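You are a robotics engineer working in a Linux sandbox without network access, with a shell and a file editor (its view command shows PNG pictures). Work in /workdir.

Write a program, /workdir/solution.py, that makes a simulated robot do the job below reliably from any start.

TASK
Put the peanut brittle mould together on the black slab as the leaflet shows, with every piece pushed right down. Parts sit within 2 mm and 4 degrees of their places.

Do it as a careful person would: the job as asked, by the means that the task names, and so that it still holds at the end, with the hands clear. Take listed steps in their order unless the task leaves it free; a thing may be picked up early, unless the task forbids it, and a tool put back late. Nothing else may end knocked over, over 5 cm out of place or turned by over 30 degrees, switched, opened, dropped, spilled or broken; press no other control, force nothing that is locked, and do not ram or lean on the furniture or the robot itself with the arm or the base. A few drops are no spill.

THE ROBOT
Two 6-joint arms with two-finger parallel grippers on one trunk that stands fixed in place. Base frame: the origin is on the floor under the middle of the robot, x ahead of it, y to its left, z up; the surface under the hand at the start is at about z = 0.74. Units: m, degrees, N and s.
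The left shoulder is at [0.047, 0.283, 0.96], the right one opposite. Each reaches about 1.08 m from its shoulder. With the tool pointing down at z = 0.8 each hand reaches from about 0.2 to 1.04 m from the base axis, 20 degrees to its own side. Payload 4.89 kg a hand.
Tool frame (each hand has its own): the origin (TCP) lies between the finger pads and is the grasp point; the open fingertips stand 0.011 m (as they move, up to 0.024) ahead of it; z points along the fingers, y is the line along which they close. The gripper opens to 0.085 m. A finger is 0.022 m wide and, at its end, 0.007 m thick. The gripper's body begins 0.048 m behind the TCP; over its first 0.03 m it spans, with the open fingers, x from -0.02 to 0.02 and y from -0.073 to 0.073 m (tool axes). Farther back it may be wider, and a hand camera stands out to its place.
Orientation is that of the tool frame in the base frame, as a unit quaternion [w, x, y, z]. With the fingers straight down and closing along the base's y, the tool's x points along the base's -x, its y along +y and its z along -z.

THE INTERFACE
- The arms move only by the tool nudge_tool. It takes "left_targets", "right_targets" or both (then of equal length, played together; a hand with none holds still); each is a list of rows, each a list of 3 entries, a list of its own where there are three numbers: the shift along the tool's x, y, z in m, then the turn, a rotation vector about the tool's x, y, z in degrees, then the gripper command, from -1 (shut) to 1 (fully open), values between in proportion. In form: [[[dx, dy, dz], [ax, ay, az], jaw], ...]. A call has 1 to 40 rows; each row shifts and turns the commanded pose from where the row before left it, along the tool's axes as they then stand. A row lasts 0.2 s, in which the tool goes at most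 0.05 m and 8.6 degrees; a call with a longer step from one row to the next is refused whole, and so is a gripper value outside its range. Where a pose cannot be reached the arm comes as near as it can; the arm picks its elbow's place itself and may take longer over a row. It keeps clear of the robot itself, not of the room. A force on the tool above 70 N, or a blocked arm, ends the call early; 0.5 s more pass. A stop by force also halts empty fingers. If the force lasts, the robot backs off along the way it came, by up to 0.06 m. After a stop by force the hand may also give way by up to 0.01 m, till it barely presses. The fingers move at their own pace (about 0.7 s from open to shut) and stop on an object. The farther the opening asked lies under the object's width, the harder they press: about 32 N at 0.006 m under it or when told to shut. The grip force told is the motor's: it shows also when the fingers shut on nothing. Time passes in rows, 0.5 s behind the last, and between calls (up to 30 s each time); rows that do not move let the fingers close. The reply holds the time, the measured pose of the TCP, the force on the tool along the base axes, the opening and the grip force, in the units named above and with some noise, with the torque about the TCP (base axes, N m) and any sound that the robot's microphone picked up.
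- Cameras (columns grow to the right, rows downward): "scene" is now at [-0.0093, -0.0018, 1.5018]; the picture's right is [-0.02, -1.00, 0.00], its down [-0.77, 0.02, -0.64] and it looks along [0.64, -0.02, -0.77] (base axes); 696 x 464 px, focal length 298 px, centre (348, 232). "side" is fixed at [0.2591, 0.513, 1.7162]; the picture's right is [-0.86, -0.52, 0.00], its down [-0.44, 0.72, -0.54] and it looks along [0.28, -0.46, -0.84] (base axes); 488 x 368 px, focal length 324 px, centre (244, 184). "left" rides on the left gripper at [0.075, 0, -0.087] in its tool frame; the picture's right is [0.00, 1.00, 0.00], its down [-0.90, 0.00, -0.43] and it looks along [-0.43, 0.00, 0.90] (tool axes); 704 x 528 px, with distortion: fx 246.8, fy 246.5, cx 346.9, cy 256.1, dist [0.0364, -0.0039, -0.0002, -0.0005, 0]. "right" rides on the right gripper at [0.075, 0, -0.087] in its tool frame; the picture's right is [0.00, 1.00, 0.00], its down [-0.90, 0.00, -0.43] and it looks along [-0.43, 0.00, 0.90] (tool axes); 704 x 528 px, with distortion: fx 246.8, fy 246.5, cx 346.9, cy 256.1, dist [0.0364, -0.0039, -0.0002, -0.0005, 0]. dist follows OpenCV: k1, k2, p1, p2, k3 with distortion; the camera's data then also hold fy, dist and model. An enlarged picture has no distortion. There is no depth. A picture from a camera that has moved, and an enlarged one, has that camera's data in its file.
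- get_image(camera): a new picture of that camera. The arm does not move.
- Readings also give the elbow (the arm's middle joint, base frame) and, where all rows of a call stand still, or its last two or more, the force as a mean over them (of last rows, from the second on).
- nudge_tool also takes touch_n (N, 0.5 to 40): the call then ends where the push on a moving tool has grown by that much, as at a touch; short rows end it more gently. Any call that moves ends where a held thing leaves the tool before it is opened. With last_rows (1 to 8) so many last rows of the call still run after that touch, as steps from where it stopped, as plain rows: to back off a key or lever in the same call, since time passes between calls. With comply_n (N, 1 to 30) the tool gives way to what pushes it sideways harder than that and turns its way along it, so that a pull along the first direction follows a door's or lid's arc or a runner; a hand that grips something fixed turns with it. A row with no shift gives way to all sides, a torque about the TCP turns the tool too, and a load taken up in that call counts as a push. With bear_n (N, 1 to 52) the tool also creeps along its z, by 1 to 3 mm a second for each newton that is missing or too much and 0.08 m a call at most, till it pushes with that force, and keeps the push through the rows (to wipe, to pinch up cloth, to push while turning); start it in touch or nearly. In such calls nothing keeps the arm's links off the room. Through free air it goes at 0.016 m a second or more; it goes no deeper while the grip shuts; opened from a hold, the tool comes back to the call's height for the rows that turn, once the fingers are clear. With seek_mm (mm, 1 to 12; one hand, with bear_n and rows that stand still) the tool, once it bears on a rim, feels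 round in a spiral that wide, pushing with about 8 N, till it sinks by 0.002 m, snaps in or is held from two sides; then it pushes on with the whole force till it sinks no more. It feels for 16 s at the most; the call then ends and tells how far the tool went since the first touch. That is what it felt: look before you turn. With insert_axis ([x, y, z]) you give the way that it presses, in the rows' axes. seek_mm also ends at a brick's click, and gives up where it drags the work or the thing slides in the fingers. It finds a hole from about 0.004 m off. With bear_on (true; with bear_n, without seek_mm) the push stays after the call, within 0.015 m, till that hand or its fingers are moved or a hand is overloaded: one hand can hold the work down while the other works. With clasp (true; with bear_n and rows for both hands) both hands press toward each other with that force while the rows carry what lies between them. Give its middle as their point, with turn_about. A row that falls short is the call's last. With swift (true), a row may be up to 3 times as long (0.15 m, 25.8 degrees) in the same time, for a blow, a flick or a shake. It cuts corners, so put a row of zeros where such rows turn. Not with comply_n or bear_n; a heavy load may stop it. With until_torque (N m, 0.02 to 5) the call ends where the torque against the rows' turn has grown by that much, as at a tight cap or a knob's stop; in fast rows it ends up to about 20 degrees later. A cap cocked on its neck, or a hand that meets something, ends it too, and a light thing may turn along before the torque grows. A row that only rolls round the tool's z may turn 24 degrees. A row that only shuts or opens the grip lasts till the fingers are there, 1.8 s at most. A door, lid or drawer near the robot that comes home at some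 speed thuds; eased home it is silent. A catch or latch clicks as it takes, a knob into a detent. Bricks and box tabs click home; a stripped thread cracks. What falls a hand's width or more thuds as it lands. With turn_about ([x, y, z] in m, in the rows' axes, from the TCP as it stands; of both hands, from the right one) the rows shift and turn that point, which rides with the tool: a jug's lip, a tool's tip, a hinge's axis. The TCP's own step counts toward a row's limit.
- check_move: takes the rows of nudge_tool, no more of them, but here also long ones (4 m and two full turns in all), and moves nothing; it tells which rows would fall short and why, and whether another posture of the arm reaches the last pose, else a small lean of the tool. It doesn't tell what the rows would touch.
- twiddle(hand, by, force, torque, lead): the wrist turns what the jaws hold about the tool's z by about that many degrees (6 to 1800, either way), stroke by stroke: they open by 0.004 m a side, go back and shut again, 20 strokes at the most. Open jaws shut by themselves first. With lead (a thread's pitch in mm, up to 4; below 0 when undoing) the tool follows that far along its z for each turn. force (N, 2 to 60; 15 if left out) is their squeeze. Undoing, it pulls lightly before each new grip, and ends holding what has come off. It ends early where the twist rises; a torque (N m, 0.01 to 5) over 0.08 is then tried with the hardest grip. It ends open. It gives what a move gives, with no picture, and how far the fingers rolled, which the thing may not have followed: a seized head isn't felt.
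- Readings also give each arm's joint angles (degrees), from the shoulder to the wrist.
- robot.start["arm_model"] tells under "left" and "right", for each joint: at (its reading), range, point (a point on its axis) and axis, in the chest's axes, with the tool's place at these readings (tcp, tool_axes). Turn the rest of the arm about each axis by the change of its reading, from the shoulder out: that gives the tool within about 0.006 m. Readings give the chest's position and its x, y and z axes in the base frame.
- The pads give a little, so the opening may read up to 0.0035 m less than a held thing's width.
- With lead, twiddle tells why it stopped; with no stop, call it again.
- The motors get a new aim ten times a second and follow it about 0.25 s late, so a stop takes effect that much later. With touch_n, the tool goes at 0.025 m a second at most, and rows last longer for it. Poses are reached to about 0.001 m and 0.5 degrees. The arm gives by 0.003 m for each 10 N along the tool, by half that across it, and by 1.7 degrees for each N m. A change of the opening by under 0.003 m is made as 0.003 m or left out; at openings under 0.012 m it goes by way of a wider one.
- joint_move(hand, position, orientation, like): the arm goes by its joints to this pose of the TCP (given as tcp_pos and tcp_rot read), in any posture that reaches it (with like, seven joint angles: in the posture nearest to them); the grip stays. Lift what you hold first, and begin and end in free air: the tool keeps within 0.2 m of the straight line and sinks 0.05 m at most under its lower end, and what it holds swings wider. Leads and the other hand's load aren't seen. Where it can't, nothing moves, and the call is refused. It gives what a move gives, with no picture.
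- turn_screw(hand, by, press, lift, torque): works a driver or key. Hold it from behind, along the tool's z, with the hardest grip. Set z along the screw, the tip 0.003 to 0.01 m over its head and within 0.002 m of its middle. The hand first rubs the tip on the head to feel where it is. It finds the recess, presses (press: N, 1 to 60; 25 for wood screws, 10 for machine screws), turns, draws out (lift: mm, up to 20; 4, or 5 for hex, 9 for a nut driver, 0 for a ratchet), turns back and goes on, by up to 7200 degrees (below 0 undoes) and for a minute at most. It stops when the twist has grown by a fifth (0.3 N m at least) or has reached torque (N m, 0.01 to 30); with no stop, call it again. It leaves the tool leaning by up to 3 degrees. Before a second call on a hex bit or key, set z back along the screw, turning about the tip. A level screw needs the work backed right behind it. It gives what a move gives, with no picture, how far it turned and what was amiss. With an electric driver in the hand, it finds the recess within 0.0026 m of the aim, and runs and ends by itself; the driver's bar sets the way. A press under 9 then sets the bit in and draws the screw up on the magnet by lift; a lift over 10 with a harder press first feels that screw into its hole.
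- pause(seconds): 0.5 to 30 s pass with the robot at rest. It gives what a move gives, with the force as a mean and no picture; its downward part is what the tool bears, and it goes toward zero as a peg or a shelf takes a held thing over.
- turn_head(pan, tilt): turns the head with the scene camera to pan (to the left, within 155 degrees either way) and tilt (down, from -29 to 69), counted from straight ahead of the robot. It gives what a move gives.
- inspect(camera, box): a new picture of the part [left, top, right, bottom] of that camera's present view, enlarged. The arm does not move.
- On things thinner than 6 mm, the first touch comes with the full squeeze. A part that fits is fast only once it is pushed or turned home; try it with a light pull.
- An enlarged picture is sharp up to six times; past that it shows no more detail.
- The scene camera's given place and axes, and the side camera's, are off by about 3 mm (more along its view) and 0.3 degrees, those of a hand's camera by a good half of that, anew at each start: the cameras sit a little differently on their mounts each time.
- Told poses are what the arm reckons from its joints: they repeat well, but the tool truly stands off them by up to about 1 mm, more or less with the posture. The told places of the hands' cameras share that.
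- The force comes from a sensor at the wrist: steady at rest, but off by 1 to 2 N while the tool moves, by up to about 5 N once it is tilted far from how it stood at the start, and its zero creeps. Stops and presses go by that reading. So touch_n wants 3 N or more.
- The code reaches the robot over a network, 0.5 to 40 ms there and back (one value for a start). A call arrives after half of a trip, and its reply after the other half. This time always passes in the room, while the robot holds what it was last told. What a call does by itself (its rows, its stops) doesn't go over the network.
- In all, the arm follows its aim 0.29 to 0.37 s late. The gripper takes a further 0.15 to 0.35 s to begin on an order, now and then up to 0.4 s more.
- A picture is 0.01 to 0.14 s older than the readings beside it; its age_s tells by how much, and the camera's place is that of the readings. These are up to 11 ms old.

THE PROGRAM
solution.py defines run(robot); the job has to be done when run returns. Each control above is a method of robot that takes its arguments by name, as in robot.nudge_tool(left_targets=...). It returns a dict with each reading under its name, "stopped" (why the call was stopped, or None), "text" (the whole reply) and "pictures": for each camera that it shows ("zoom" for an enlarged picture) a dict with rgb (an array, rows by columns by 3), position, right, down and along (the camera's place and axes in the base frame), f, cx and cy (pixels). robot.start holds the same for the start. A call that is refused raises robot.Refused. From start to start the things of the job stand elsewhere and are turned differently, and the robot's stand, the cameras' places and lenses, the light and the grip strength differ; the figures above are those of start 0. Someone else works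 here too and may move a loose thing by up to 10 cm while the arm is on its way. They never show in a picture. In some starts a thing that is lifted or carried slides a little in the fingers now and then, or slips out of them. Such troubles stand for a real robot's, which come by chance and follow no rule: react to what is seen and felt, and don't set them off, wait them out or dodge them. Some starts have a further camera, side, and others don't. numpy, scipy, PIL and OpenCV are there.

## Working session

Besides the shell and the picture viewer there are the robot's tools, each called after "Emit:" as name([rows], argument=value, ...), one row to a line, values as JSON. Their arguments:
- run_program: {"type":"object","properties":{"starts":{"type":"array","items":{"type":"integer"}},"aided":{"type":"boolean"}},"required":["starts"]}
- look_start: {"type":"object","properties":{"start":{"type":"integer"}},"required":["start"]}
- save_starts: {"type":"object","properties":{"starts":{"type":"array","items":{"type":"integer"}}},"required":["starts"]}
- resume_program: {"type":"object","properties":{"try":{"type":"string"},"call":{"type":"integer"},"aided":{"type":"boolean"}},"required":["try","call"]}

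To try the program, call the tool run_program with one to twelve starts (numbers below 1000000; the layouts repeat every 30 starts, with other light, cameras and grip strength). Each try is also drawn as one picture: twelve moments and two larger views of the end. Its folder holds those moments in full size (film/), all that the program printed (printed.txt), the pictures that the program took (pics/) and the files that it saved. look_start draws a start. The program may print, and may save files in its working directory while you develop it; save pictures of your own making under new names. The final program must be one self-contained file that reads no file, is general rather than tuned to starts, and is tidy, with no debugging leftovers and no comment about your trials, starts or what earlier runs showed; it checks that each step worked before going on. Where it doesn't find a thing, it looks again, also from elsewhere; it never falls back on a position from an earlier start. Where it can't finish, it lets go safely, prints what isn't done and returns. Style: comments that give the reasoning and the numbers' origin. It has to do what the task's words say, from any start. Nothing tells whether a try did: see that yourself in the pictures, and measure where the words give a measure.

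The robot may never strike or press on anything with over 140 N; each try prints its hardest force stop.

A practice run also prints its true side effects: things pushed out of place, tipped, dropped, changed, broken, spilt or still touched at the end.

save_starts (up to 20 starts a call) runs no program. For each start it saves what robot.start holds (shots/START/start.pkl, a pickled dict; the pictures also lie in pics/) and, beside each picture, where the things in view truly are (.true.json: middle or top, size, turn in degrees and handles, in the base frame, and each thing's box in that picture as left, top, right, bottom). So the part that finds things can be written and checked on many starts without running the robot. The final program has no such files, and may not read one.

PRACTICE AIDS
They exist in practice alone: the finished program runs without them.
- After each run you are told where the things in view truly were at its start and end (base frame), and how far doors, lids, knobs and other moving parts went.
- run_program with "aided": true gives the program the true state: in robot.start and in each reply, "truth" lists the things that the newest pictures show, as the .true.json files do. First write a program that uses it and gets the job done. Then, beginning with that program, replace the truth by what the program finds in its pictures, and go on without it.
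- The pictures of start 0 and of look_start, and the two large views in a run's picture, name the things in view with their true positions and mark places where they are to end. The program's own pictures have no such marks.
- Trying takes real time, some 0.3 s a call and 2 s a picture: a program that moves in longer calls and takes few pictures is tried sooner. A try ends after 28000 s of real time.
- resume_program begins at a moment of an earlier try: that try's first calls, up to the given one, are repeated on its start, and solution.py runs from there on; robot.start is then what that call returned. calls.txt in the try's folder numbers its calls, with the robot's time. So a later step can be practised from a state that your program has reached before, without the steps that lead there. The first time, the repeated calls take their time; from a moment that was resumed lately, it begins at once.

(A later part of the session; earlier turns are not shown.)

```bash
cd /workdir; awk 'length>116{print FILENAME":"FNR": "$0}' dev/src/*.py | grep -v -E ": +(log|keep)\(" | sed 's/dev.src.//'; python3 - <<'E'
import ast,collections
t=ast.parse(open('/tmp/final0.py').read())
loads=collections.Counter(n.id for n in ast.walk(t) if isinstance(n,ast.Name) and isinstance(n.ctx,ast.Load))
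attrs=collections.Counter(n.attr for n in ast.walk(t) if isinstance(n,ast.Attribute) and isinstance(n.ctx,ast.Load))
for n in ast.walk(t):
    if isinstance(n,(ast.FunctionDef,ast.ClassDef)) and not loads[n.name]+attrs[n.name] and not n.name.startswith('__'): print('unused def',n.name)
    if isinstance(n,ast.Attribute) and isinstance(n.ctx,ast.Store) and not attrs[n.attr]: print('unused attr',n.attr)
    if isinstance(n,ast.Name) and isinstance(n.ctx,ast.Store) and not loads[n.id] and n.id!='_': print('unused name',n.id,n.lineno)
    if isinstance(n,ast.FunctionDef):
        l={m.id for m in ast.walk(n) if isinstance(m,ast.Name) and isinstance(m.ctx,ast.Load)}
        for m in ast.walk(n):
            if isinstance(m,ast.Name) and isinstance(m.ctx,ast.Store) and m.id not in l and m.id!='_': print('unused local',n.name,m.id)
        for a in n.args.args:
            if a.arg not in l and a.arg!='self': print('unused arg',n.name,a.arg)
E
```

```text
b_shapes.py:77:             self.boxes.append(box(np.array([x + a * (thickness / 2 + 3), b * y, 10.5]) * MM, np.array([2.5, 5, 5.5]) * MM))
d_find.py:116:     edges = piece.centre + piece.shape.half[0] * out + np.outer((1, -1)[:1 + piece.shape.wooden], piece.T[:3, 2] * HEIGHT / 2)
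d_find.py:153:     gap = clearance(body.boxes(), [TABLE] + [part for other in others if other is not body for part in other.boxes()])
d_find.py:159:     rests = np.interp(gap / MM, (-6, -3.5, 2.5, 4), (0, 1, 1, 0.7)) * np.interp(abs(wrap(roll, 90)), (3, 15), (1, 0.82))
d_find.py:206:             sure[:1], {LONG, SHORT} & {*shapes}, (90, -90), ((90, 1), (90, 4), (60, 0), (45, 0), (-65, 0)), (0, 180)):
e_arm.py:129:             if self.gap < 0.4 * width_between_pads(self.held.shape, self.grip) or "left the tool" in (reply["stopped"] or ""):
e_arm.py:140:             stopped = self.note(self.robot.nudge_tool(**{self.side + "_targets": rows[first:first + 40]}, **options))
e_grasp.py:41:     return is_top(shape, face_held(grip)) and along < OFF_MIDDLE[shape] and height > 15 * MM and abs(grip[2, 0]) < 0.15
e_grasp.py:68:     return cost + 3 * any(abs(along - x) < 7 * MM for x in shape.notches) + abs(along) * shape.half[0] / 0.0018, hold
e_grasp.py:96:                   pivot @ pose(R=turn(X * lean)) @ inverse(pivot) @ hold_on(shape, face, along, camera_side, depth), False)
f_job.py:129:         grippers = [(T, half + 0.008) for hand in self.hands for T, half in placed(hand.pose, gripper_boxes(hand.gap))]
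f_job.py:131:             self.slab = picture and find_plate(View(picture, hidden_by=grippers), SLAB, blackness, (0.65, 0), (0.35, 0.5))
f_job.py:161:         self.follow_slab([self.slab.T] + [found.T @ pose(by * X) for by in (0, -0.02, 0.02, -0.04, 0.04)], [view], 15 * MM)
f_job.py:166:             colours, valid, _ = view.overhead(TABLE_Z + 2 * SLAB.half[2], self.slab.centre[:2], (0.06, 0.06), 2 * MM)
f_job.py:193:                 self.boards = {other.shape: other for other in [*self.boards.values(), board] if other not in rivals}
f_job.py:228:                   ((0.02, 0.36), (0.02, -0.36), (0, 0), (0, 0.18), (0, -0.18), (-0.18, 0.18), (-0.18, -0.18), (0, -0.6))]
g_job.py:37:             if (key in out_of_reach or any(np.less(gap_between(T, other), (0.008, 25)).all() for other in self.botched[-3:])
g_job.py:56:             covered = clearance(raised, [part for other in self.loose if other is not piece for part in other.boxes()] + [TABLE]) < -MM
g_job.py:61:                 extra = 20 * covered + 2 * (hand is not near) + 10 * np.linalg.norm(piece.centre - self.slab.centre) + 5 * failures
g_job.py:81:                 if clearance(placed(pose(shift), [core]), fixed) < -2 * MM or (piece.centre + shift - self.slab.centre)[0] < -0.24:
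g_job.py:90:         for (_, way), along, aside in itertools.product(sorted(goals, key=lambda goal: goal[0]), (0, 0.8, -0.8), (0, 3, -3, 7, -7)):
g_job.py:94:             if all(clearance(placed(shifted(starts[0], shift), fingers[:-1]), fixed, 0.002) > MM for shift in way[::-1]):
g_job.py:95:                 yield from ((start, way[-1]) for start in sorted(starts, key=lambda start: abs(yaw_of(start[:3, :3]))))
g_job.py:101:         for (start, shift), hand in itertools.product(itertools.islice(self.drags(piece), 12), (near, self.other(near))):
g_job.py:113:         if not landed or hand.pose[2, 3] > start[2, 3] + 3.5 * MM or clearance(placed(hand.pose, gripper_boxes(0)[:2]), light) < MM:
g_job.py:114:             raise Trouble(f"the fingertips are not on the {piece.shape.name}", piece.centre)  # a board would come along
g_job.py:125:         view = hand.look(envelope(piece, 0.012).corners, self.leaflet + placed(other.pose, gripper_boxes(other.gap)))
g_job.py:130:         if support(piece, [view], self.bodies())[0] < 0.35 or not (other.held or material(piece, [view], self.bodies()) > 0.4):
g_job.py:173:         in_the_way = [piece for piece in pieces if clearance(piece.boxes(), [(self.slab.T, SLAB.half + (0, 0, 0.1))]) < 0]
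g_job.py:219:         self.travel(hand, *sorted(spots, key=lambda spot: -clearance(placed(shifted(spot, -drop * Z), hand.boxes()), fixed[1:], 0.02)))
g_job.py:225:         piece.T = pose((*piece.centre[:2], TABLE_Z + piece.shape.half[axis]), swing(R[:, axis] * np.sign(R[2, axis]), Z) @ R)
g_job.py:249:             options.append((abs(spin) + (abs(yaw_of(offer[:3, :3])) + abs(yaw_of(accept[:3, :3]))) / 6, offer, accept, hold))
g_job.py:270:         bearers = [(self.slab.T @ other.T, body) for other, body in self.seated.items() if other.shape is seat.bearer]
g_job.py:538:             if seat not in self.seated and piece.shape is seat.shape and np.less(self.misfit(piece, seat), (3.5 * MM, 0.022)).all():
```

```bash
cd /workdir; wc -l dev/src/*.py; cat dev/ed.py; cat dev/build.py; cat dev/src/a_base.py
```

```text
    99 dev/src/a_base.py
   190 dev/src/b_shapes.py
   256 dev/src/c_vision.py
   235 dev/src/d_find.py
   195 dev/src/e_arm.py
   102 dev/src/e_grasp.py
   257 dev/src/f_job.py
   620 dev/src/g_job.py
  1954 total
def sub(f,a,b,n=1):
    s=open('/workdir/dev/src/'+f).read(); assert s.count(a)>=1,(f,a); open('/workdir/dev/src/'+f,'w').write(s.replace(a,b,n))
def between(f,a,b,new):
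    """replace from the start of a up to (not including) b"""
    s=open('/workdir/dev/src/'+f).read(); i=s.index(a); j=s.index(b,i); open('/workdir/dev/src/'+f,'w').write(s[:i]+new+s[j:])
"""build.py [extra.py]: development build; build.py final: strips the log/keep lines and the hook"""
import glob,sys,re
src=''.join(open(f).read() for f in sorted(glob.glob('/workdir/dev/src/*.py')))
if sys.argv[1:]==['final']:
    src=''.join(l for l in src.splitlines(True) if not re.match(r'\s*(log|keep)\(',l))
else:
    src+=''.join(open('/workdir/dev/'+f).read() for f in sys.argv[1:])+open('/workdir/dev/hook.py').read()
compile(src,'solution.py','exec'); open('/workdir/solution.py','w').write(src); print(len(src.splitlines()),'lines')
"""Put the peanut brittle mould together on the slab, in the leaflet's order.

Every piece is found by fitting its edge model to hand camera pictures, picked up, stood upright
by a handover where it lies on its side, lined up over its seat while both hand cameras watch,
pushed down, and measured again.  Lengths are in metres, angles in degrees, poses 4x4 matrices.
"""
import collections
import contextlib
import copy
import itertools

import cv2
import numpy as np
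from scipy.spatial.transform import Rotation

MM = 0.001
X, Y, Z = np.eye(3)


class Trouble(Exception):
    """A step did not work out; `where` is the place that needs a new look before the next try."""

    def __init__(self, what, where=None):
        super().__init__(what)
        self.where = where


# ------------------------------------------------------------------------------------- geometry

def unit(v):
    return v / np.linalg.norm(v, axis=-1, keepdims=True)


def turn(vector):
    """Rotation matrix of a rotation vector in degrees."""
    return cv2.Rodrigues(np.radians(np.asarray(vector, float)))[0]


def turn_of(R):
    """Rotation vector in degrees of a rotation matrix."""
    return Rotation.from_matrix(R).as_rotvec(degrees=True)


def pose(p=(0, 0, 0), R=np.eye(3)):
    T = np.eye(4)
    T[:3, :3], T[:3, 3] = R, p
    return T


def inverse(T):
    return pose(-T[:3, :3].T @ T[:3, 3], T[:3, :3].T)


def apply(T, points):
    return np.asarray(points) @ T[:3, :3].T + T[:3, 3]


def shifted(T, by):
    """The pose T moved along the base axes."""
    return pose(by) @ T


def at_height(T, z):
    return shifted(T, Z * (z - T[2, 3]))


def gap_between(A, B):
    """Distance and angle between two poses."""
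    return np.linalg.norm(A[:3, 3] - B[:3, 3]), np.linalg.norm(turn_of(A[:3, :3].T @ B[:3, :3]))


def swing(a, b):
    """The smallest rotation that takes the unit vector a to b."""
    axis = np.cross(a, b)
    sine = np.linalg.norm(axis)
    return turn(axis / max(sine, 1e-12) * np.degrees(np.arctan2(sine, a @ b)))


def heading(v):
    return np.degrees(np.arctan2(v[1], v[0]))


def wrap(angle, period=360):
    return (angle + period / 2) % period - period / 2


DOWN = np.diag([-1.0, 1.0, -1.0])  # fingers down, the hand's camera on the robot's side


def pointing(yaw=0.0, along=-Z):
    """Tool orientation: DOWN turned about the vertical, then swung to point along a direction."""
    return swing(-Z, unit(np.asarray(along, float))) @ turn(Z * yaw) @ DOWN


def yaw_of(R):
    """The yaw that `pointing` needs to give R."""
    return heading(swing(-Z, R[:, 2]).T @ -R[:, 0])
```

```bash
cd /workdir; cat dev/src/f_job.py
```

```text
# ------------------------------------------------------------------------------------ the table

HIGH = TABLE_Z + 0.33      # a TCP at this height passes over the leaflet, which is 0.265 tall
CARRY_Z = TABLE_Z + 0.065  # a carried piece's lowest point: 19 mm over the mould, and a short fall


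class Seat:
    """A piece's place on the slab.

    `bearer` is the kind of piece whose notches take its two ends, and `rim` the height at which it
    meets its guides.  It stands on them if it is `beside` its place: in mm, along and across.
    """

    def __init__(self, shape, x, y, yaw, bearer, rim, beside):
        self.shape, self.bearer, self.rim, self.beside = shape, bearer, rim, np.array([*beside, 0]) * MM
        self.T = pose((x, y, SLAB.half[2] + HEIGHT / 2), turn(Z * yaw))


# The leaflet's order.  A rail's grooves are on its +y side, so these yaws turn them inward.
SEATS = ([Seat(RAIL, 0, side * PIN_Y, yaw, None, PIN_HEIGHT, (7, 0)) for side, yaw in ((1, 180), (-1, 0))]
         + [Seat(WALL, x, 0, 90, RAIL, HEIGHT, (0, 6)) for x in (-WALL_X, WALL_X)]
         + [Seat(LONG, 0, y, 0, WALL, HEIGHT, (6, 7)) for y in (LONG_Y, -LONG_Y)]
         + [Seat(SHORT, x, 0, 90, RAIL, HEIGHT, (0, 6)) for x in SHORT_XS])


def twins(shape):
    """The turns after which a piece looks the same."""
    return np.eye(4), pose(R=turn((Y if shape is RAIL else Z) * 180))


def patch(centre, half):
    """The corners of a level rectangle, to frame a picture."""
    return centre + CORNERS[::2] * (*half, 0)


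class Workplace:
    """What is known to be on the table, how to move among it and how to look at it."""

    def __init__(self, robot):
        self.robot, self.readings = robot, dict(robot.start)
        self.left, self.right = self.hands = [Hand(robot, side, self.readings) for side in ("left", "right")]
        self.room, self.leaflet = [TABLE], []
        self.slab, self.boards, self.loose, self.seated = None, {}, [], {}
        self.surveys = 0

    def other(self, hand):
        return self.right if hand is self.left else self.left

    def hand_for(self, point):
        """The hand on that side of the slab, unless it is full."""
        hand = self.left if point[1] > self.slab.centre[1] else self.right
        return self.other(hand) if hand.held else hand

    def inmost_first(self):
        """The hands in the order in which they can go back to their own sides."""
        return sorted(self.hands, key=lambda hand: (hand.pose[1, 3] - self.slab.centre[1]) * hand.outward)

    def bodies(self, but=None):
        return [body for body in (self.slab, *self.boards.values(), *self.loose, *self.seated.values())
                if body is not but]

    def obstacles(self, but=None):
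        return (self.room + self.leaflet + placed(self.slab.T, PINS)
                + [part for body in self.bodies(but) for part in body.boxes()])

    def missing(self, shape):
        at_hand = [*self.loose, *self.seated.values(), *(hand.held for hand in self.hands if hand.held)]
        return sum(seat.shape is shape for seat in SEATS) - sum(body.shape is shape for body in at_hand)

    # ------------------------------------------------------------------------------------ moving

    def route(self, hand, goal):
        """The first of some ever higher and wider ways to the goal that touches nothing."""
        start, moving, other = hand.pose, hand.boxes(), self.other(hand)
        fixed = self.obstacles() + placed(other.pose, other.boxes())
        rooms = [clearance(placed(T, moving), fixed) for T in (start, goal)]
        if rooms[1] < 0:
            return None
        ways = [[goal]]
        for z in (TABLE_Z + 0.12, TABLE_Z + 0.2, HIGH):
            up, over = (shifted(T, Z * max(z - T[2, 3], 0)) for T in (start, goal))
            ways += [[up, goal], [over, goal], [up, over, goal],
                     [up, shifted(up, -0.07 * X), shifted(over, -0.07 * X), over, goal]]
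        for goals in ways:
            way = hand.plan(goals, 0.03 if hand.held else 0.045)
            if way and all(clearance(placed(T, moving), fixed, 0.012) > min(0.011, *rooms) - MM for T in way[0]):
                return way[0]
        return None

    def travel(self, hand, *goals, rest=0):
        """Go to the first of these poses that can be reached; the arm needs two rows to come to rest."""
        for goal in goals:
            way = hand.plan([goal]) and self.route(hand, goal)
            if way:
                stopped = hand.play(way, rest)
                if stopped:
                    raise Trouble(f"the {hand.side} arm has met something: {stopped}", hand.pose[:3, 3])
                if gap_between(hand.pose, goal)[0] > 0.01:
                    raise Trouble(f"the {hand.side} arm fell short of {goal[:3, 3].round(2)}")
                return
        raise Trouble(f"no way for the {hand.side} arm to {goals[0][:3, 3].round(2)}")

    def park(self, hand):
        """Out of the other hand's way; a piece is kept low, in case it falls."""
        place = np.array([0.42, self.slab.centre[1] + (0.36 if hand is self.left else -0.5),
                          TABLE_Z + 0.12 if hand.held else HIGH])
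        if np.linalg.norm(hand.pose[:3, 3] - place) > 0.05:
            self.travel(hand, *(pose(place - hand.outward * less * Y, DOWN) for less in (0, 0.04)))

    def reaches(self, hand, seat):
        """Whether the hand gets to a seat, with room to spare for lining up."""
        place = apply(self.slab.T, seat.T[:3, 3]) + (0.02, -0.045 * hand.outward, 0.08)
        return bool(hand.plan([pose(place, DOWN)], 0.08))

    # ----------------------------------------------------------------------------------- looking

    def view(self, hand, eye, target, half):
        """Look at a patch of the table from `eye`, or from nearer the arm's home if need be."""
        hand.opening = FULL_GAP
        home = unit(np.array([0.5, 0.2 * hand.outward, HIGH + 0.1]) - eye)
        self.travel(hand, *(hand.aimed(eye + home * by, target) for by in np.arange(0, 0.25, 0.03)), rest=2)
        return hand.look(patch(target, half), self.leaflet)

    def spot_slab(self):
        """Roughly, with the head's camera; with the head turned if the first picture won't do."""
        picture = self.readings["pictures"].get("scene")
        grippers = [(T, half + 0.008) for hand in self.hands for T, half in placed(hand.pose, gripper_boxes(hand.gap))]
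        for pan in (0, 20, -20, None):
            self.slab = picture and find_plate(View(picture, hidden_by=grippers), SLAB, blackness, (0.65, 0), (0.35, 0.5))
            if self.slab:
                return
            if pan is None:
                raise Trouble("the slab is nowhere to be seen")
            self.robot.turn_head(pan=pan, tilt=50)
            picture = self.robot.get_image(camera="scene")["pictures"]["scene"]

    def follow_slab(self, guesses, views, reach):
        """Measure the slab from the guess that suits the views best; what is on it has gone along."""
        def measured(guess):
            slab = Body(SLAB, guess)
            mould = [Body(body.shape, guess @ inverse(self.slab.T) @ body.T) for body in self.seated.values()]
            fit([(slab, ON_TABLE)], views, [*self.boards.values(), *self.loose, *mould], reach)
            for body in mould:
                body.T = slab.T @ inverse(guess) @ body.T
            return sum(sum(support(body, views, mould)) for body in [slab, *mould]), slab, mould

        _, self.slab, mould = max(map(measured, guesses), key=lambda result: result[0])
        for body, moved in zip(self.seated.values(), mould):
            body.T = moved.T

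    def find_slab(self, hand):
        """From a wide view above it, which also shows the camera's colour cast: the slab is grey."""
        self.park(self.other(hand))
        hand.opening = FULL_GAP
        self.travel(hand, pose((*self.slab.centre[:2] + (-0.03, 0.06 * hand.outward), HIGH), DOWN), rest=2)
        view = hand.look(hidden_by=self.leaflet)
        found = find_plate(view, SLAB, blackness, self.slab.centre[:2], (0.3, 0.3)) or self.slab
        # An end wall cuts 40 mm off the black patch, so its middle may be off by that much.
        self.follow_slab([self.slab.T] + [found.T @ pose(by * X) for by in (0, -0.02, 0.02, -0.04, 0.04)], [view], 15 * MM)
        log('slab', show(self.slab), np.round(support(self.slab, [view], self.bodies()), 2))
        if min(support(self.slab, [view], self.bodies())) < 0.25:
            raise Trouble("the slab is not to be seen", self.slab.centre)
        if not self.seated:
            colours, valid, _ = view.overhead(TABLE_Z + 2 * SLAB.half[2], self.slab.centre[:2], (0.06, 0.06), 2 * MM)
            grey = np.median(colours[valid], axis=0) * hand.cast
            hand.cast = grey / grey.mean()
        return view

    def find_room(self, view):
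        """The leaflet behind the slab and the wall left of the table; unseen, they count as close."""
        hand, (x, y, _) = self.left, self.slab.centre
        front = free_table(view, self.slab.centre + 0.125 * X, 0, 0.2, 0.1) or x + 0.15
        self.leaflet = [box((front + 0.1, y, TABLE_Z + 0.135), (0.105, 0.27, 0.135))]
        self.travel(hand, pose((x - 0.08, y + 0.28, HIGH), DOWN), rest=2)
        edge = free_table(hand.look(), self.slab.centre + (-0.1, 0.47, 0), 1, 0.4, 0.15) or y + 0.55
        self.room = [TABLE, box((0.6, edge + 0.11, 1), (2, 0.1, 1))]
        hand.chain.y_limit = edge - 0.046  # the wrist's housing, and 4 mm for the error in the edge
        log('room', round(front - x, 3), round(edge - y, 3))

    def find_boards(self, views, centre, settled):
        """The two boards are much alike, so where both shapes claim one place the better fit wins."""
        guesses = [find_plate(views[0], shape, yellowness, centre[:2], (0.3, 0.3))
                   for shape in (RAIL_BOARD, DIVIDER_BOARD) if shape not in settled]
        for board in filter(None, guesses):
            fit([(board, ON_TABLE)], views, reach=12 * MM)
            board.merit = min(support(board, views))
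            log('board', show(board), np.round(support(board, views), 2))
            rivals = [other for other in self.boards.values()
                      if other.shape is not board.shape and np.linalg.norm(other.centre - board.centre) < 0.15]
            if board.merit > max([0.42] + [other.merit for other in rivals]):
                self.boards = {other.shape: other for other in [*self.boards.values(), board] if other not in rivals}

    def survey(self, place, half=(0.19, 0.21)):
        """Bring up to date what lies loose in a patch of the table.  Returns the views."""
        centre, hand = np.array([*place[:2], TABLE_Z + 0.02]), self.hand_for(place)
        self.park(self.other(hand))
        # From a triangle, as any straight edge lies well across two of its sides; a new one each time.
        self.surveys += 1
        views = [self.view(hand, centre + 1.8 * half[1] * (turn(Z * angle) @ (0.26, 0, 1) - 0.1 * X), centre, half)
                 for angle in 47 * self.surveys + np.array([0, 120, 240])]
        keep('survey', views, self)

        def in_patch(body):
            return np.all(np.abs(body.centre - centre)[:2] < np.array(half) - 0.04)

        self.find_boards(views, centre, [shape for shape, board in self.boards.items()
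                                         if not in_patch(board) or min(support(board, views, self.bodies())) > 0.4])
        for piece in [piece for piece in self.loose if in_patch(piece)]:
            fit([(piece, SURVEYED)], views, self.bodies())
            piece.merit = merit(piece, views, self.bodies())
            if piece.merit < LIKELY:
                log('   gone', show(piece), round(piece.merit, 1))
                self.loose.remove(piece)
        for piece in find_pieces(views, [shape for shape in OFF_MIDDLE if self.missing(shape) > 0], self.bodies()):
            log('   found', show(piece), round(piece.merit, 1))
            self.loose.append(piece)
        for piece in sorted(self.loose, key=lambda piece: piece.merit):
            if self.missing(piece.shape) < 0:
                self.loose.remove(piece)
        return views

    def search(self, shape, near):
        """Survey one patch after the other for missing pieces; not for long while others are at hand."""
        # The boards, the slab, the gaps between them and the table round about.
        places = [self.slab.centre + (dx, dy, 0) for dx, dy in
                  ((0.02, 0.36), (0.02, -0.36), (0, 0), (0, 0.18), (0, -0.18), (-0.18, 0.18), (-0.18, -0.18), (0, -0.6))]
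        for count, place in enumerate([near, *sorted(places, key=lambda place: np.linalg.norm(place - near))]):
            if not self.missing(shape) or (count > 1 and any(piece.shape is shape for piece in self.loose)):
                return
            self.survey(place)

    # ------------------------------------------------------------------------ checking the mould

    def misfit(self, piece, seat):
        """How far a piece's corners are off their places in the seat, sideways and upward."""
        ideal = CORNERS * piece.shape.half
        offs = [apply(inverse(self.slab.T @ seat.T) @ piece.T @ twin, ideal) - ideal for twin in twins(piece.shape)]
        off = min(offs, key=np.linalg.norm)
        return np.abs(off[:, :2]).max(), off[:, 2].max()

    def shows(self, body, views):
        """Whether the views have its edges, as far as nothing hides them."""
        return (edge_responses(body, views, self.bodies())[0] - 0.25).sum() >= 0

    def check_mould(self, views):
        """Measure the mould anew; returns the seats that look empty or whose pieces are off."""
        keep('mould', views, self)
        self.follow_slab([self.slab.T], views, 6 * MM)
        for seat, body in self.seated.items():
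            body.T = self.slab.T @ seat.T
        fit([(self.slab, UNMOVED)] + [(body, SEATED) for body in self.seated.values()], views, self.bodies(),
            3 * MM, [(view, ARM_ERROR) for view in views])
        log('mould', np.round(support(self.slab, views, self.bodies()), 2), *['%s(%.1f %.1f|%.2f)' % (b.shape.name[0], *np.array(self.misfit(b, s)) / MM, support(b, views, self.bodies())[0]) for s, b in self.seated.items()])
        return [seat for seat, body in self.seated.items()
                if not self.shows(body, views) or self.misfit(body, seat)[0] > 2.8 * MM]
```

```bash
cd /workdir; sed -n 1,330p dev/src/g_job.py
```

```text
# -------------------------------------------------------------------------------------- the job

# A sway across a piece, in rows, as parts of its width; and the steps in mm along a piece that stands
# on a rim.  These reach 4 mm either way, as far as it may have slid in the fingers.
SWAY = (0, 0.5, 1, 1, 0.5, 0, -0.5, -1, -1, -0.5, 0)
SEARCH = (2, 2, -2, -2, -2, -2, 2, 2)
GIVE = 0.2 * MM   # sideways, of the arm and the fingers, for each N
FLUSH = 0.8 * MM  # how well the fingertips can tell a change of height
RELEASE = 0.045  # a lasting push leaves the commanded pose some 25 mm under the hand
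PROUD = 1.6 * MM  # and a height itself, with the arm's own error


class Job(Workplace):
    """The steps that put the pieces into the mould."""

    def __init__(self, robot):
        super().__init__(robot)
        self.prepared = False
        self.last_seen = {}  # for each kind of piece, where to look first for a missing one
        self.botched = []    # tool poses of grasps that failed

    # -------------------------------------------------------------------------------- picking up

    def best_grasp(self, piece, hand, dearest):
        """The cheapest grasp with room for the fingers that the arm can reach, if under `dearest`."""
        fixed = [part for part in self.obstacles(but=piece) if clearance([part], piece.boxes(), 0.2) < 0.2]
        above = hand.plan([pose((0.5, piece.centre[1] * 0.7, HIGH), DOWN)])
        racked = any(clearance(piece.boxes(), board.boxes()[1:]) < 2 * MM for board in self.boards.values())
        out_of_reach = set()
        for grasp in grasps(piece, hand, racked or self.stuck_in(piece)):
            if grasp.cost >= dearest:
                return None
            T, width = piece.T @ grasp.hold, width_between_pads(piece.shape, inverse(grasp.hold))
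            key = (*grasp.hold[:3, :2].round(2).flat, grasp.hold[0, 3].round(3))
            if (key in out_of_reach or any(np.less(gap_between(T, other), (0.008, 25)).all() for other in self.botched[-3:])
                    or any(clearance(placed(T, gripper_boxes(gap) + [CAMERA_BOX]), fixed, 0.002) < MM
                           for gap in (grasp.opening, width))):
                continue
            if above and hand.plan([T @ pose(-0.12 * Z), T, shifted(T, 0.07 * Z)], 0.08, (above[0][-1], above[1])):
                return grasp
            out_of_reach.add(key)
        return None

    def stuck_in(self, piece):
        """The seat of a piece in whose notch a loose piece stands, if any."""
        return next((seat for seat, body in self.seated.items()
                     if clearance(piece.boxes(), [(body.T, body.shape.half)]) < -2 * MM), None)

    def choose(self, pieces, seat):
        """The piece that is easiest to bring to the seat, with hand and grasp; None if there is no grasp."""
        best, dearest = None, 50
        for piece in pieces:
            raised = placed(pose(6 * MM * Z), piece.boxes())
            covered = clearance(raised, [part for other in self.loose if other is not piece for part in other.boxes()] + [TABLE]) < -MM
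            failures = sum(on_body(np.array([apply(T, 0.02 * Z)] * 2), piece, 0.01) for T in self.botched)
            stuck = self.stuck_in(piece)  # then the hand on that neighbour's side has to hold it down
            near = self.hand_for(piece.centre - (self.slab.T[:3, :3] @ stuck.T[:3, 3] if stuck else 0))
            for hand in (near,) if stuck else (near, self.other(near)):
                extra = 20 * covered + 2 * (hand is not near) + 10 * np.linalg.norm(piece.centre - self.slab.centre) + 5 * failures
                grasp = self.best_grasp(piece, hand, dearest - extra)
                if grasp:
                    last = hand if ready_for_seat(piece.shape, inverse(grasp.hold)) else self.other(hand)
                    cost = grasp.cost + extra + 12 * (not self.reaches(last, seat))
                    if cost < dearest:
                        dearest, best = cost, (hand, piece, grasp)
        log('choose', *((best[0].side, show(best[1]), 'cost', round(dearest, 1), 'hold', (best[2].hold[:3, 3] / MM).round(), best[2].hold[:3, 2].round(2), round(best[2].opening, 3), best[2].grounded) if best else ('nothing', [show(p) for p in pieces])))
        return best

    def drags(self, piece):
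        """(start, shift) for the shut fingertips to drag a piece to where it has room, the best first."""
        fixed, fingers, half = self.obstacles(but=piece), gripper_boxes(0) + [CAMERA_BOX], piece.shape.half
        level = pose((*piece.centre[:2], piece.corners[:, 2].min() + 0.023), turn(Z * heading(piece.T[:3, 0])))
        core = shifted(piece.T, 2 * MM * Z), half * (1, 0.5, 0.5)  # what it merely grazes guides it
        neighbours, goals = [body.boxes() for body in self.bodies(but=piece)] + [self.leaflet, self.room], []
        for angle, sign in itertools.product((0, 3, -3, 6, -6, 45, -45, 90), (1, -1)):
            way = np.outer(np.arange(0, 0.3, 0.01), sign * turn(Z * angle) @ level[:3, 0])
            for count, shift in enumerate(way):
                # The table's near edge is some 0.3 m from the slab's middle.
                if clearance(placed(pose(shift), [core]), fixed) < -2 * MM or (piece.centre + shift - self.slab.centre)[0] < -0.24:
                    break
                room = [(shifted(level, shift), np.array([0.035, 0.05, 0.02]))]  # for the open fingers
                cramped = -sum(clearance(room, boxes, 0) for boxes in neighbours if boxes)
                if count > 1:
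                    goals.append((cramped + 0.0005 * count + 0.0001 * abs(angle), way[:count + 1]))
                    if not cramped:
                        break
        height = np.abs(piece.T[2, 1:3]) @ half[1:] + fingertip(0)
        for (_, way), along, aside in itertools.product(sorted(goals, key=lambda goal: goal[0]), (0, 0.8, -0.8), (0, 3, -3, 7, -7)):
            place = apply(piece.T, along * half * X) + aside * MM * level[:3, 1] + height * Z
            # The fingers flare the way that they close; across that they are 22 mm wide right up.
            starts = [pose(place, pointing(heading(level[:3, 1]) + more)) for more in (0, 180)]
            if all(clearance(placed(shifted(starts[0], shift), fingers[:-1]), fixed, 0.002) > MM for shift in way[::-1]):
                yield from ((start, way[-1]) for start in sorted(starts, key=lambda start: abs(yaw_of(start[:3, :3]))))

    def drag_clear(self, piece):
        """Drag a piece out of a place that leaves no room to grip it: the pads hold it better than the table."""
        self.loose.remove(piece)
        near = self.hand_for(piece.centre)
        for (start, shift), hand in itertools.product(itertools.islice(self.drags(piece), 12), (near, self.other(near))):
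            if hand.plan([shifted(start, 0.04 * Z), start, shifted(start, shift)], 0.08):
                break
        else:
            raise Trouble(f"no {piece.shape.name} can be got hold of", piece.centre)
        log('drag', hand.side, show(piece), (start[:3, 3] / MM).round(), (shift / MM).round())
        self.park(self.other(hand))
        hand.opening = 0
        self.travel(hand, shifted(start, 0.04 * Z), rest=3)
        landed = hand.feel(-0.055 * Z, 4)
        log('   touched', round((hand.pose[2, 3] - start[2, 3]) / MM, 1))
        light = [TABLE] + [part for board in self.boards.values() for part in board.boxes()]
        if not landed or hand.pose[2, 3] > start[2, 3] + 3.5 * MM or clearance(placed(hand.pose, gripper_boxes(0)[:2]), light) < MM:
            raise Trouble(f"the fingertips are not on the {piece.shape.name}", piece.centre)  # a board would come along
        hand.shift(-3 * MM * Z, rest=2)  # some 8 N
        log('   bears', hand.readings[hand.side + '_mean force'])
        hand.feel(shift, 14, 5 * MM)
        self.last_seen[piece.shape] = piece.centre + hand.pose[:3, 3] - start[:3, 3]
        log('   dragged by', ((hand.pose[:3, 3] - start[:3, 3]) / MM).round(), hand.readings[hand.side + '_wrist_force'])
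        hand.shift(0.06 * Z)

    def measure(self, hand, piece, sigma, reach):
        """Fit a piece in a new picture, and make sure that it is where it was thought to be."""
        other = self.other(hand)
        view = hand.look(envelope(piece, 0.012).corners, self.leaflet + placed(other.pose, gripper_boxes(other.gap)))
        keep('measure', [view], self)
        log('   measure', end=' ') or setattr(self, 'before', piece.T)
        fit([(piece, sigma)], [view], self.bodies(), reach)
        log(show(piece), 'moved', (apply(inverse(self.before), piece.centre) / MM).round(1), np.round([*support(piece, [view], self.bodies()), material(piece, [view], self.bodies())], 2))
        if support(piece, [view], self.bodies())[0] < 0.35 or not (other.held or material(piece, [view], self.bodies()) > 0.4):
            raise Trouble(f"the {piece.shape.name} is not where it was", piece.centre)

    def take(self, hand, piece, grasp):
        """Close in on a piece, looking twice on the way since it may get moved, and shut on it.

        Returns the hand's load from before it touched the piece.
        """
        shape, hold = piece.shape, grasp.hold
        hand.opening = FULL_GAP
        self.travel(hand, piece.T @ hold @ pose(-0.12 * Z), rest=2)
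        self.measure(hand, piece, SURVEYED, 5 * MM)
        hand.opening = grasp.opening
        hand.move(piece.T @ hold @ pose(-0.037 * Z), rest=3)
        unloaded = hand.load
        self.measure(hand, piece, (1, 1, 0.5, 0.3, 0.3, 0.5), 3 * MM)
        square_up(piece)  # drawn out aslant, it would shove its rack
        hand.move(piece.T @ hold @ pose(-0.032 * Z), touch_n=5)
        goal = piece.T @ hold @ pose(Z * (GROUND + 6 * MM) * grasp.grounded)
        if hand.feel(goal[:3, 3] - hand.pose[:3, 3], 4, MM if grasp.grounded else 2 * MM):
            short = (inverse(hand.pose) @ piece.T @ hold)[2, 3]
            log('   touched, short by', round(short / MM, 1))
            if short > 4 * MM:
                raise Trouble("the fingers met something on their way down", piece.centre)
        axis = 1 + np.abs(hold[1:3, 1]).argmax()
        if grasp.grounded:  # shut at full speed, the fingers may jump over a thin edge
            hand.set_opening(2 * shape.half[axis] - 2 * MM)
        hand.set_opening(0)
        log('   shut', hand.gap, (inverse(hand.pose) @ piece.T)[:3, 3].round(4))
        if askew(shape, hold) and abs(hand.gap - 2 * shape.half[1]) < MM:  # they have rolled it onto its edge
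            axis, piece.T = 1, shifted(piece.T, Z * (HEIGHT / 2 - np.abs(piece.T[2, 1:3]) @ shape.half[1:]))
        if not shape.half[axis] < hand.gap < 2 * shape.half[axis] + 2.5 * MM:
            raise Trouble(f"the fingers did not get the {shape.name}", piece.centre)
        hand.held, hand.grip = piece, squared(inverse(hand.pose) @ piece.T, axis)
        return unloaded

    def pick(self, seat):
        """Lift a piece for the seat; returns the hand, or None if it only has been laid out better."""
        self.search(seat.shape, self.last_seen[seat.shape])
        pieces = sorted((piece for piece in self.loose if piece.shape is seat.shape),
                        key=lambda piece: np.linalg.norm(piece.centre - self.slab.centre))
        if not pieces:
            raise Trouble(f"no {seat.shape.name} can be seen")
        in_the_way = [piece for piece in pieces if clearance(piece.boxes(), [(self.slab.T, SLAB.half + (0, 0, 0.1))]) < 0]
        choice = self.choose(in_the_way or pieces, seat)
        if choice is None:
            self.botched = []
            self.drag_clear((in_the_way or pieces)[0])
            return None
        hand, piece, grasp = choice
        other = self.other(hand)
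        self.park(other)
        self.botched.append(piece.T @ grasp.hold)
        try:
            unloaded = self.take(hand, piece, grasp)
        finally:  # it is in the hand now, or has to be looked for anew
            self.loose.remove(piece)
        stuck = self.stuck_in(piece)
        if stuck:  # the fits are snug enough to lift the whole mould
            with contextlib.suppress(Trouble):  # with no room for the other hand, the weight will tell
                self.hold_flat(other, stuck)
        low = hand.pose
        self.botched.pop()  # a slip from here on is no fault of the grasp
        blocked = self.lift(hand, rest=2)
        log('   weight', (hand.load - unloaded)[0].round(1))
        if blocked or (hand.load - unloaded)[0, 2] > 3:  # the heaviest piece weighs 1.5 N, a board 2.9
            self.botched.append(low)
            hand.move(low, step=0.012, touch_n=10)
            hand.held = None
            raise Trouble(f"the {piece.shape.name} does not come free", piece.centre)
        if stuck:
            other.shift(RELEASE * Z)
        if askew(piece.shape, grasp.hold) and face_held(hand.grip)[1]:  # laid on the table, it settles on a face
            self.put_away(hand)
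            return None
        return hand

    def lift(self, hand, rest=0):
        return hand.shift(max(CARRY_Z - hand.held.corners[:, 2].min(), 0.02) * Z, step=0.012, rest=rest)

    def set_down(self, hand):
        """Press the held piece on a free bit of table, which also squares it in the fingers."""
        piece, fixed = hand.held, self.obstacles()
        along_slab = wrap(heading(self.slab.T[:3, 0]), 180)
        level = swing(hand.grip[:3, 0] * np.sign(hand.grip[0, 0]), X)
        spots = [pose((*self.slab.centre[:2] + (dx, dy * hand.outward), hand.pose[2, 3]), pointing(yaw) @ level)
                 for yaw in (yaw_of(hand.pose[:3, :3]), along_slab, along_slab - np.copysign(180, along_slab))
                 for dx in (-0.19, -0.23) for dy in (0.05, 0.15, -0.05, 0.25)]
        drop = apply(spots[0] @ hand.grip, CORNERS * piece.shape.half)[:, 2].min() - TABLE_Z
        self.travel(hand, *sorted(spots, key=lambda spot: -clearance(placed(shifted(spot, -drop * Z), hand.boxes()), fixed[1:], 0.02)))
        hand.shift(-(drop - 0.02) * Z, step=0.012)
        if not hand.feel(-0.03 * Z, 14) or piece.corners[:, 2].min() > TABLE_Z + 0.012:
            raise Trouble("the table does not feel free where it looked so", piece.centre)
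        R = piece.T[:3, :3]
        axis = np.abs(R[2]).argmax()
        piece.T = pose((*piece.centre[:2], TABLE_Z + piece.shape.half[axis]), swing(R[:, axis] * np.sign(R[2, axis]), Z) @ R)
        log('   set down', ((inverse(hand.grip) @ inverse(hand.pose) @ piece.T)[:3, 3] / MM).round(1))
        hand.grip = inverse(hand.pose) @ piece.T

    # ------------------------------------------------------------------------------ handing over

    def hand_over(self, giver):
        """Pass the piece on, a quarter turn nearer to being held by its top and its middle."""
        taker, piece = self.other(giver), giver.held
        shape, face, given = piece.shape, face_held(giver.grip), inverse(giver.grip)[0, 3]
        away = -np.copysign(1, apply(inverse(giver.grip), -0.1 * Z)[0])  # from the giver's wrist
        if face[1]:
            faces, along = (Z, -Z) if shape is RAIL else (Z,), away * max(APART + away * given, 0)
        else:
            faces, along = (Y, -Y), away * (APART + MM)
        self.park(taker)
        options = []
        for new, camera_side, spin in itertools.product(faces, (1, -1), (0, -15, 15, -30, 30)):
            # The piece points away from the robot and each hand leans 45 degrees to its own side.
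            up, side = unit(face + new), unit(face - new) * giver.outward
            T = pose((self.slab.centre[0] - 0.13, self.slab.centre[1], TABLE_Z + 0.1),
                     turn(Z * spin) @ np.array([np.cross(side, up), side, up]))
            hold = hold_on(shape, new, along, camera_side, DEEP if new[2] else 0.012)
            offer, accept = T @ inverse(giver.grip), T @ hold
            options.append((abs(spin) + (abs(yaw_of(offer[:3, :3])) + abs(yaw_of(accept[:3, :3]))) / 6, offer, accept, hold))
        for _, offer, accept, hold in sorted(options, key=lambda option: option[0]):
            if giver.plan([offer, offer @ pose(-0.08 * Z)]) and taker.plan([accept @ pose(-0.12 * Z), accept]):
                break
        else:
            raise Trouble("the hands cannot meet")
        log('hand over', giver.side, face, round(given, 3), 'yaws', round(yaw_of(offer[:3, :3])), round(yaw_of(accept[:3, :3])))
        self.travel(giver, offer)
        self.take(taker, piece, Grasp(0, hold, width_between_pads(shape, inverse(hold)) + 0.018, False))
        giver.held = None
        giver.set_opening(giver.gap + 0.016)
        giver.move(giver.pose @ pose(-0.08 * Z))
        self.park(giver)
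        return taker

    # -------------------------------------------------------------------------------- putting in

    def target(self, seat):
        """Where a piece has to go: the pieces that take its ends have play of their own."""
        ideal = self.slab.T @ seat.T
        ends = apply(ideal, np.outer((-1, 1), seat.shape.half[0] * X))
        bearers = [(self.slab.T @ other.T, body) for other, body in self.seated.items() if other.shape is seat.bearer]
        for end in ends if bearers else ():
            place, body = min(bearers, key=lambda bearer: np.linalg.norm(bearer[0][:3, 3] - end))
            end[:] = apply(body.T @ inverse(place), end)
        return pose((*ends.mean(0)[:2], ideal[2, 3]), turn(Z * heading(ends[1] - ends[0])))

    def line_up(self, hand, seat):
        """The tool's pose with the piece right down in its seat, from one picture of both.

        The camera is in the piece's middle plane, so what counts most is seen best: how far the
        piece is to the side of its grooves.  Errors of arm and camera are the same for both.
        """
        piece, target = hand.held, self.target(seat)
        upright = [hand.grip @ twin for twin in twins(piece.shape) if (hand.grip @ twin)[2, 2] < 0]
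        hand.grip = min(upright, key=lambda grip: abs(yaw_of((target @ inverse(grip))[:3, :3])))
        # The camera sees 0.12 m along the piece.  A near end is held back from its groove, so that
        # both show plainly; for a far end the hand goes on till the camera sees its place.
        end = hand.grip[0, 3] + piece.shape.half[0]
        over = shifted(target, Z * (CARRY_Z + HEIGHT / 2 - target[2, 3])) @ inverse(hand.grip)
        self.travel(hand, over @ pose(X * (-0.012 if end < 0.1 else end - 0.095)), rest=2)
        view = hand.look(apply(hand.pose, patch(np.array([0.07, 0, 0.05]), (0.07, 0.09))), self.leaflet)
        keep('line_up', [view], self)
        told = view.T
        mould = list(self.seated.values()) if seat.bearer else [self.slab]
        others = self.bodies() + [envelope(piece, 2 * MM)]
        fit([(body, UNMOVED) for body in mould], [view], others, 3 * MM, [(view, ARM_ERROR)])
        met = np.concatenate([edge_responses(body, [view], others)[0] for body in mould]).mean()
        to_told = told @ inverse(view.T)
        piece.T = inverse(to_told) @ hand.pose @ hand.grip
        log('   line up: arm', ((apply(to_told, piece.centre) - piece.centre) / MM).round(2), turn_of(to_told[:3, :3]).round(2), 'met', round(met, 2)) or setattr(self, 'before', piece.T)
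        if piece.shape is RAIL:  # its grooves show how far it has slid; glints in steel slots do not
            slide(piece, [view], 6 * MM)
        fit([(piece, (2 if piece.shape is RAIL else 0.1, 0.7, 1.5, 0.05, 0.3, 0.3))], [view], reach=1.5 * MM)
        if piece.shape is not RAIL and end < 0.1:
            slide_to_end(piece, view)
        log('      in hand', (apply(inverse(self.before), piece.centre) / MM).round(2), turn_of((inverse(self.before) @ piece.T)[:3, :3]).round(2), np.round(support(piece, [view]), 2))
        along, across = support(piece, [view])  # a rail's grooves give 0.4 and more, if on the right side
        if met < 0.4 or along < 0.3 or (piece.shape is RAIL and across < 0.2):
            raise Trouble(f"the {piece.shape.name} or its seat does not show as it should", self.slab.centre)
        hand.grip = inverse(hand.pose) @ to_told @ piece.T
        if abs(hand.grip[0, 3]) > OFF_MIDDLE[piece.shape] + 2.5 * MM:  # handovers will mend that
            raise Trouble(f"the {piece.shape.name} is held too far from its middle")
        return to_told @ target @ inverse(hand.grip)

    def enter(self, hand, rim):
        """From the pose `rim`, where the piece would stand on its guides, work it 2.5 mm into them.

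        Its height would not tell that it is in, since it turns in the fingers if one end is
        blocked; only the load does.  A blocked piece is swayed sideways under that light load, and
        moved toward the end that is in.  Returns the shift that takes off the side load, or None.
        """
        for _ in range(2):  # the second move makes up for the arm's friction
            hand.move(shifted(rim, 2 * MM * Z), step=4 * MM, rest=3)
        unloaded, steps = hand.load, []
        hand.shift(Z * (rim[2, 3] - 2.5 * MM - hand.pose[2, 3]), rest=4)
        for count in range(len(SEARCH) + 2):
            force, torque = hand.load - unloaded
            # How much more the camera's end bears than the other one, in N.
            lever = hand.grip[:3, 3] + HEIGHT / 2 * Z
            uneven = (torque - np.cross(lever, force))[1] / hand.held.shape.half[0]
            log('   enter', ((inverse(rim) @ hand.pose)[:3, 3] / MM).round(1), force.round(1), round(uneven, 1), true_held(self, hand))
```

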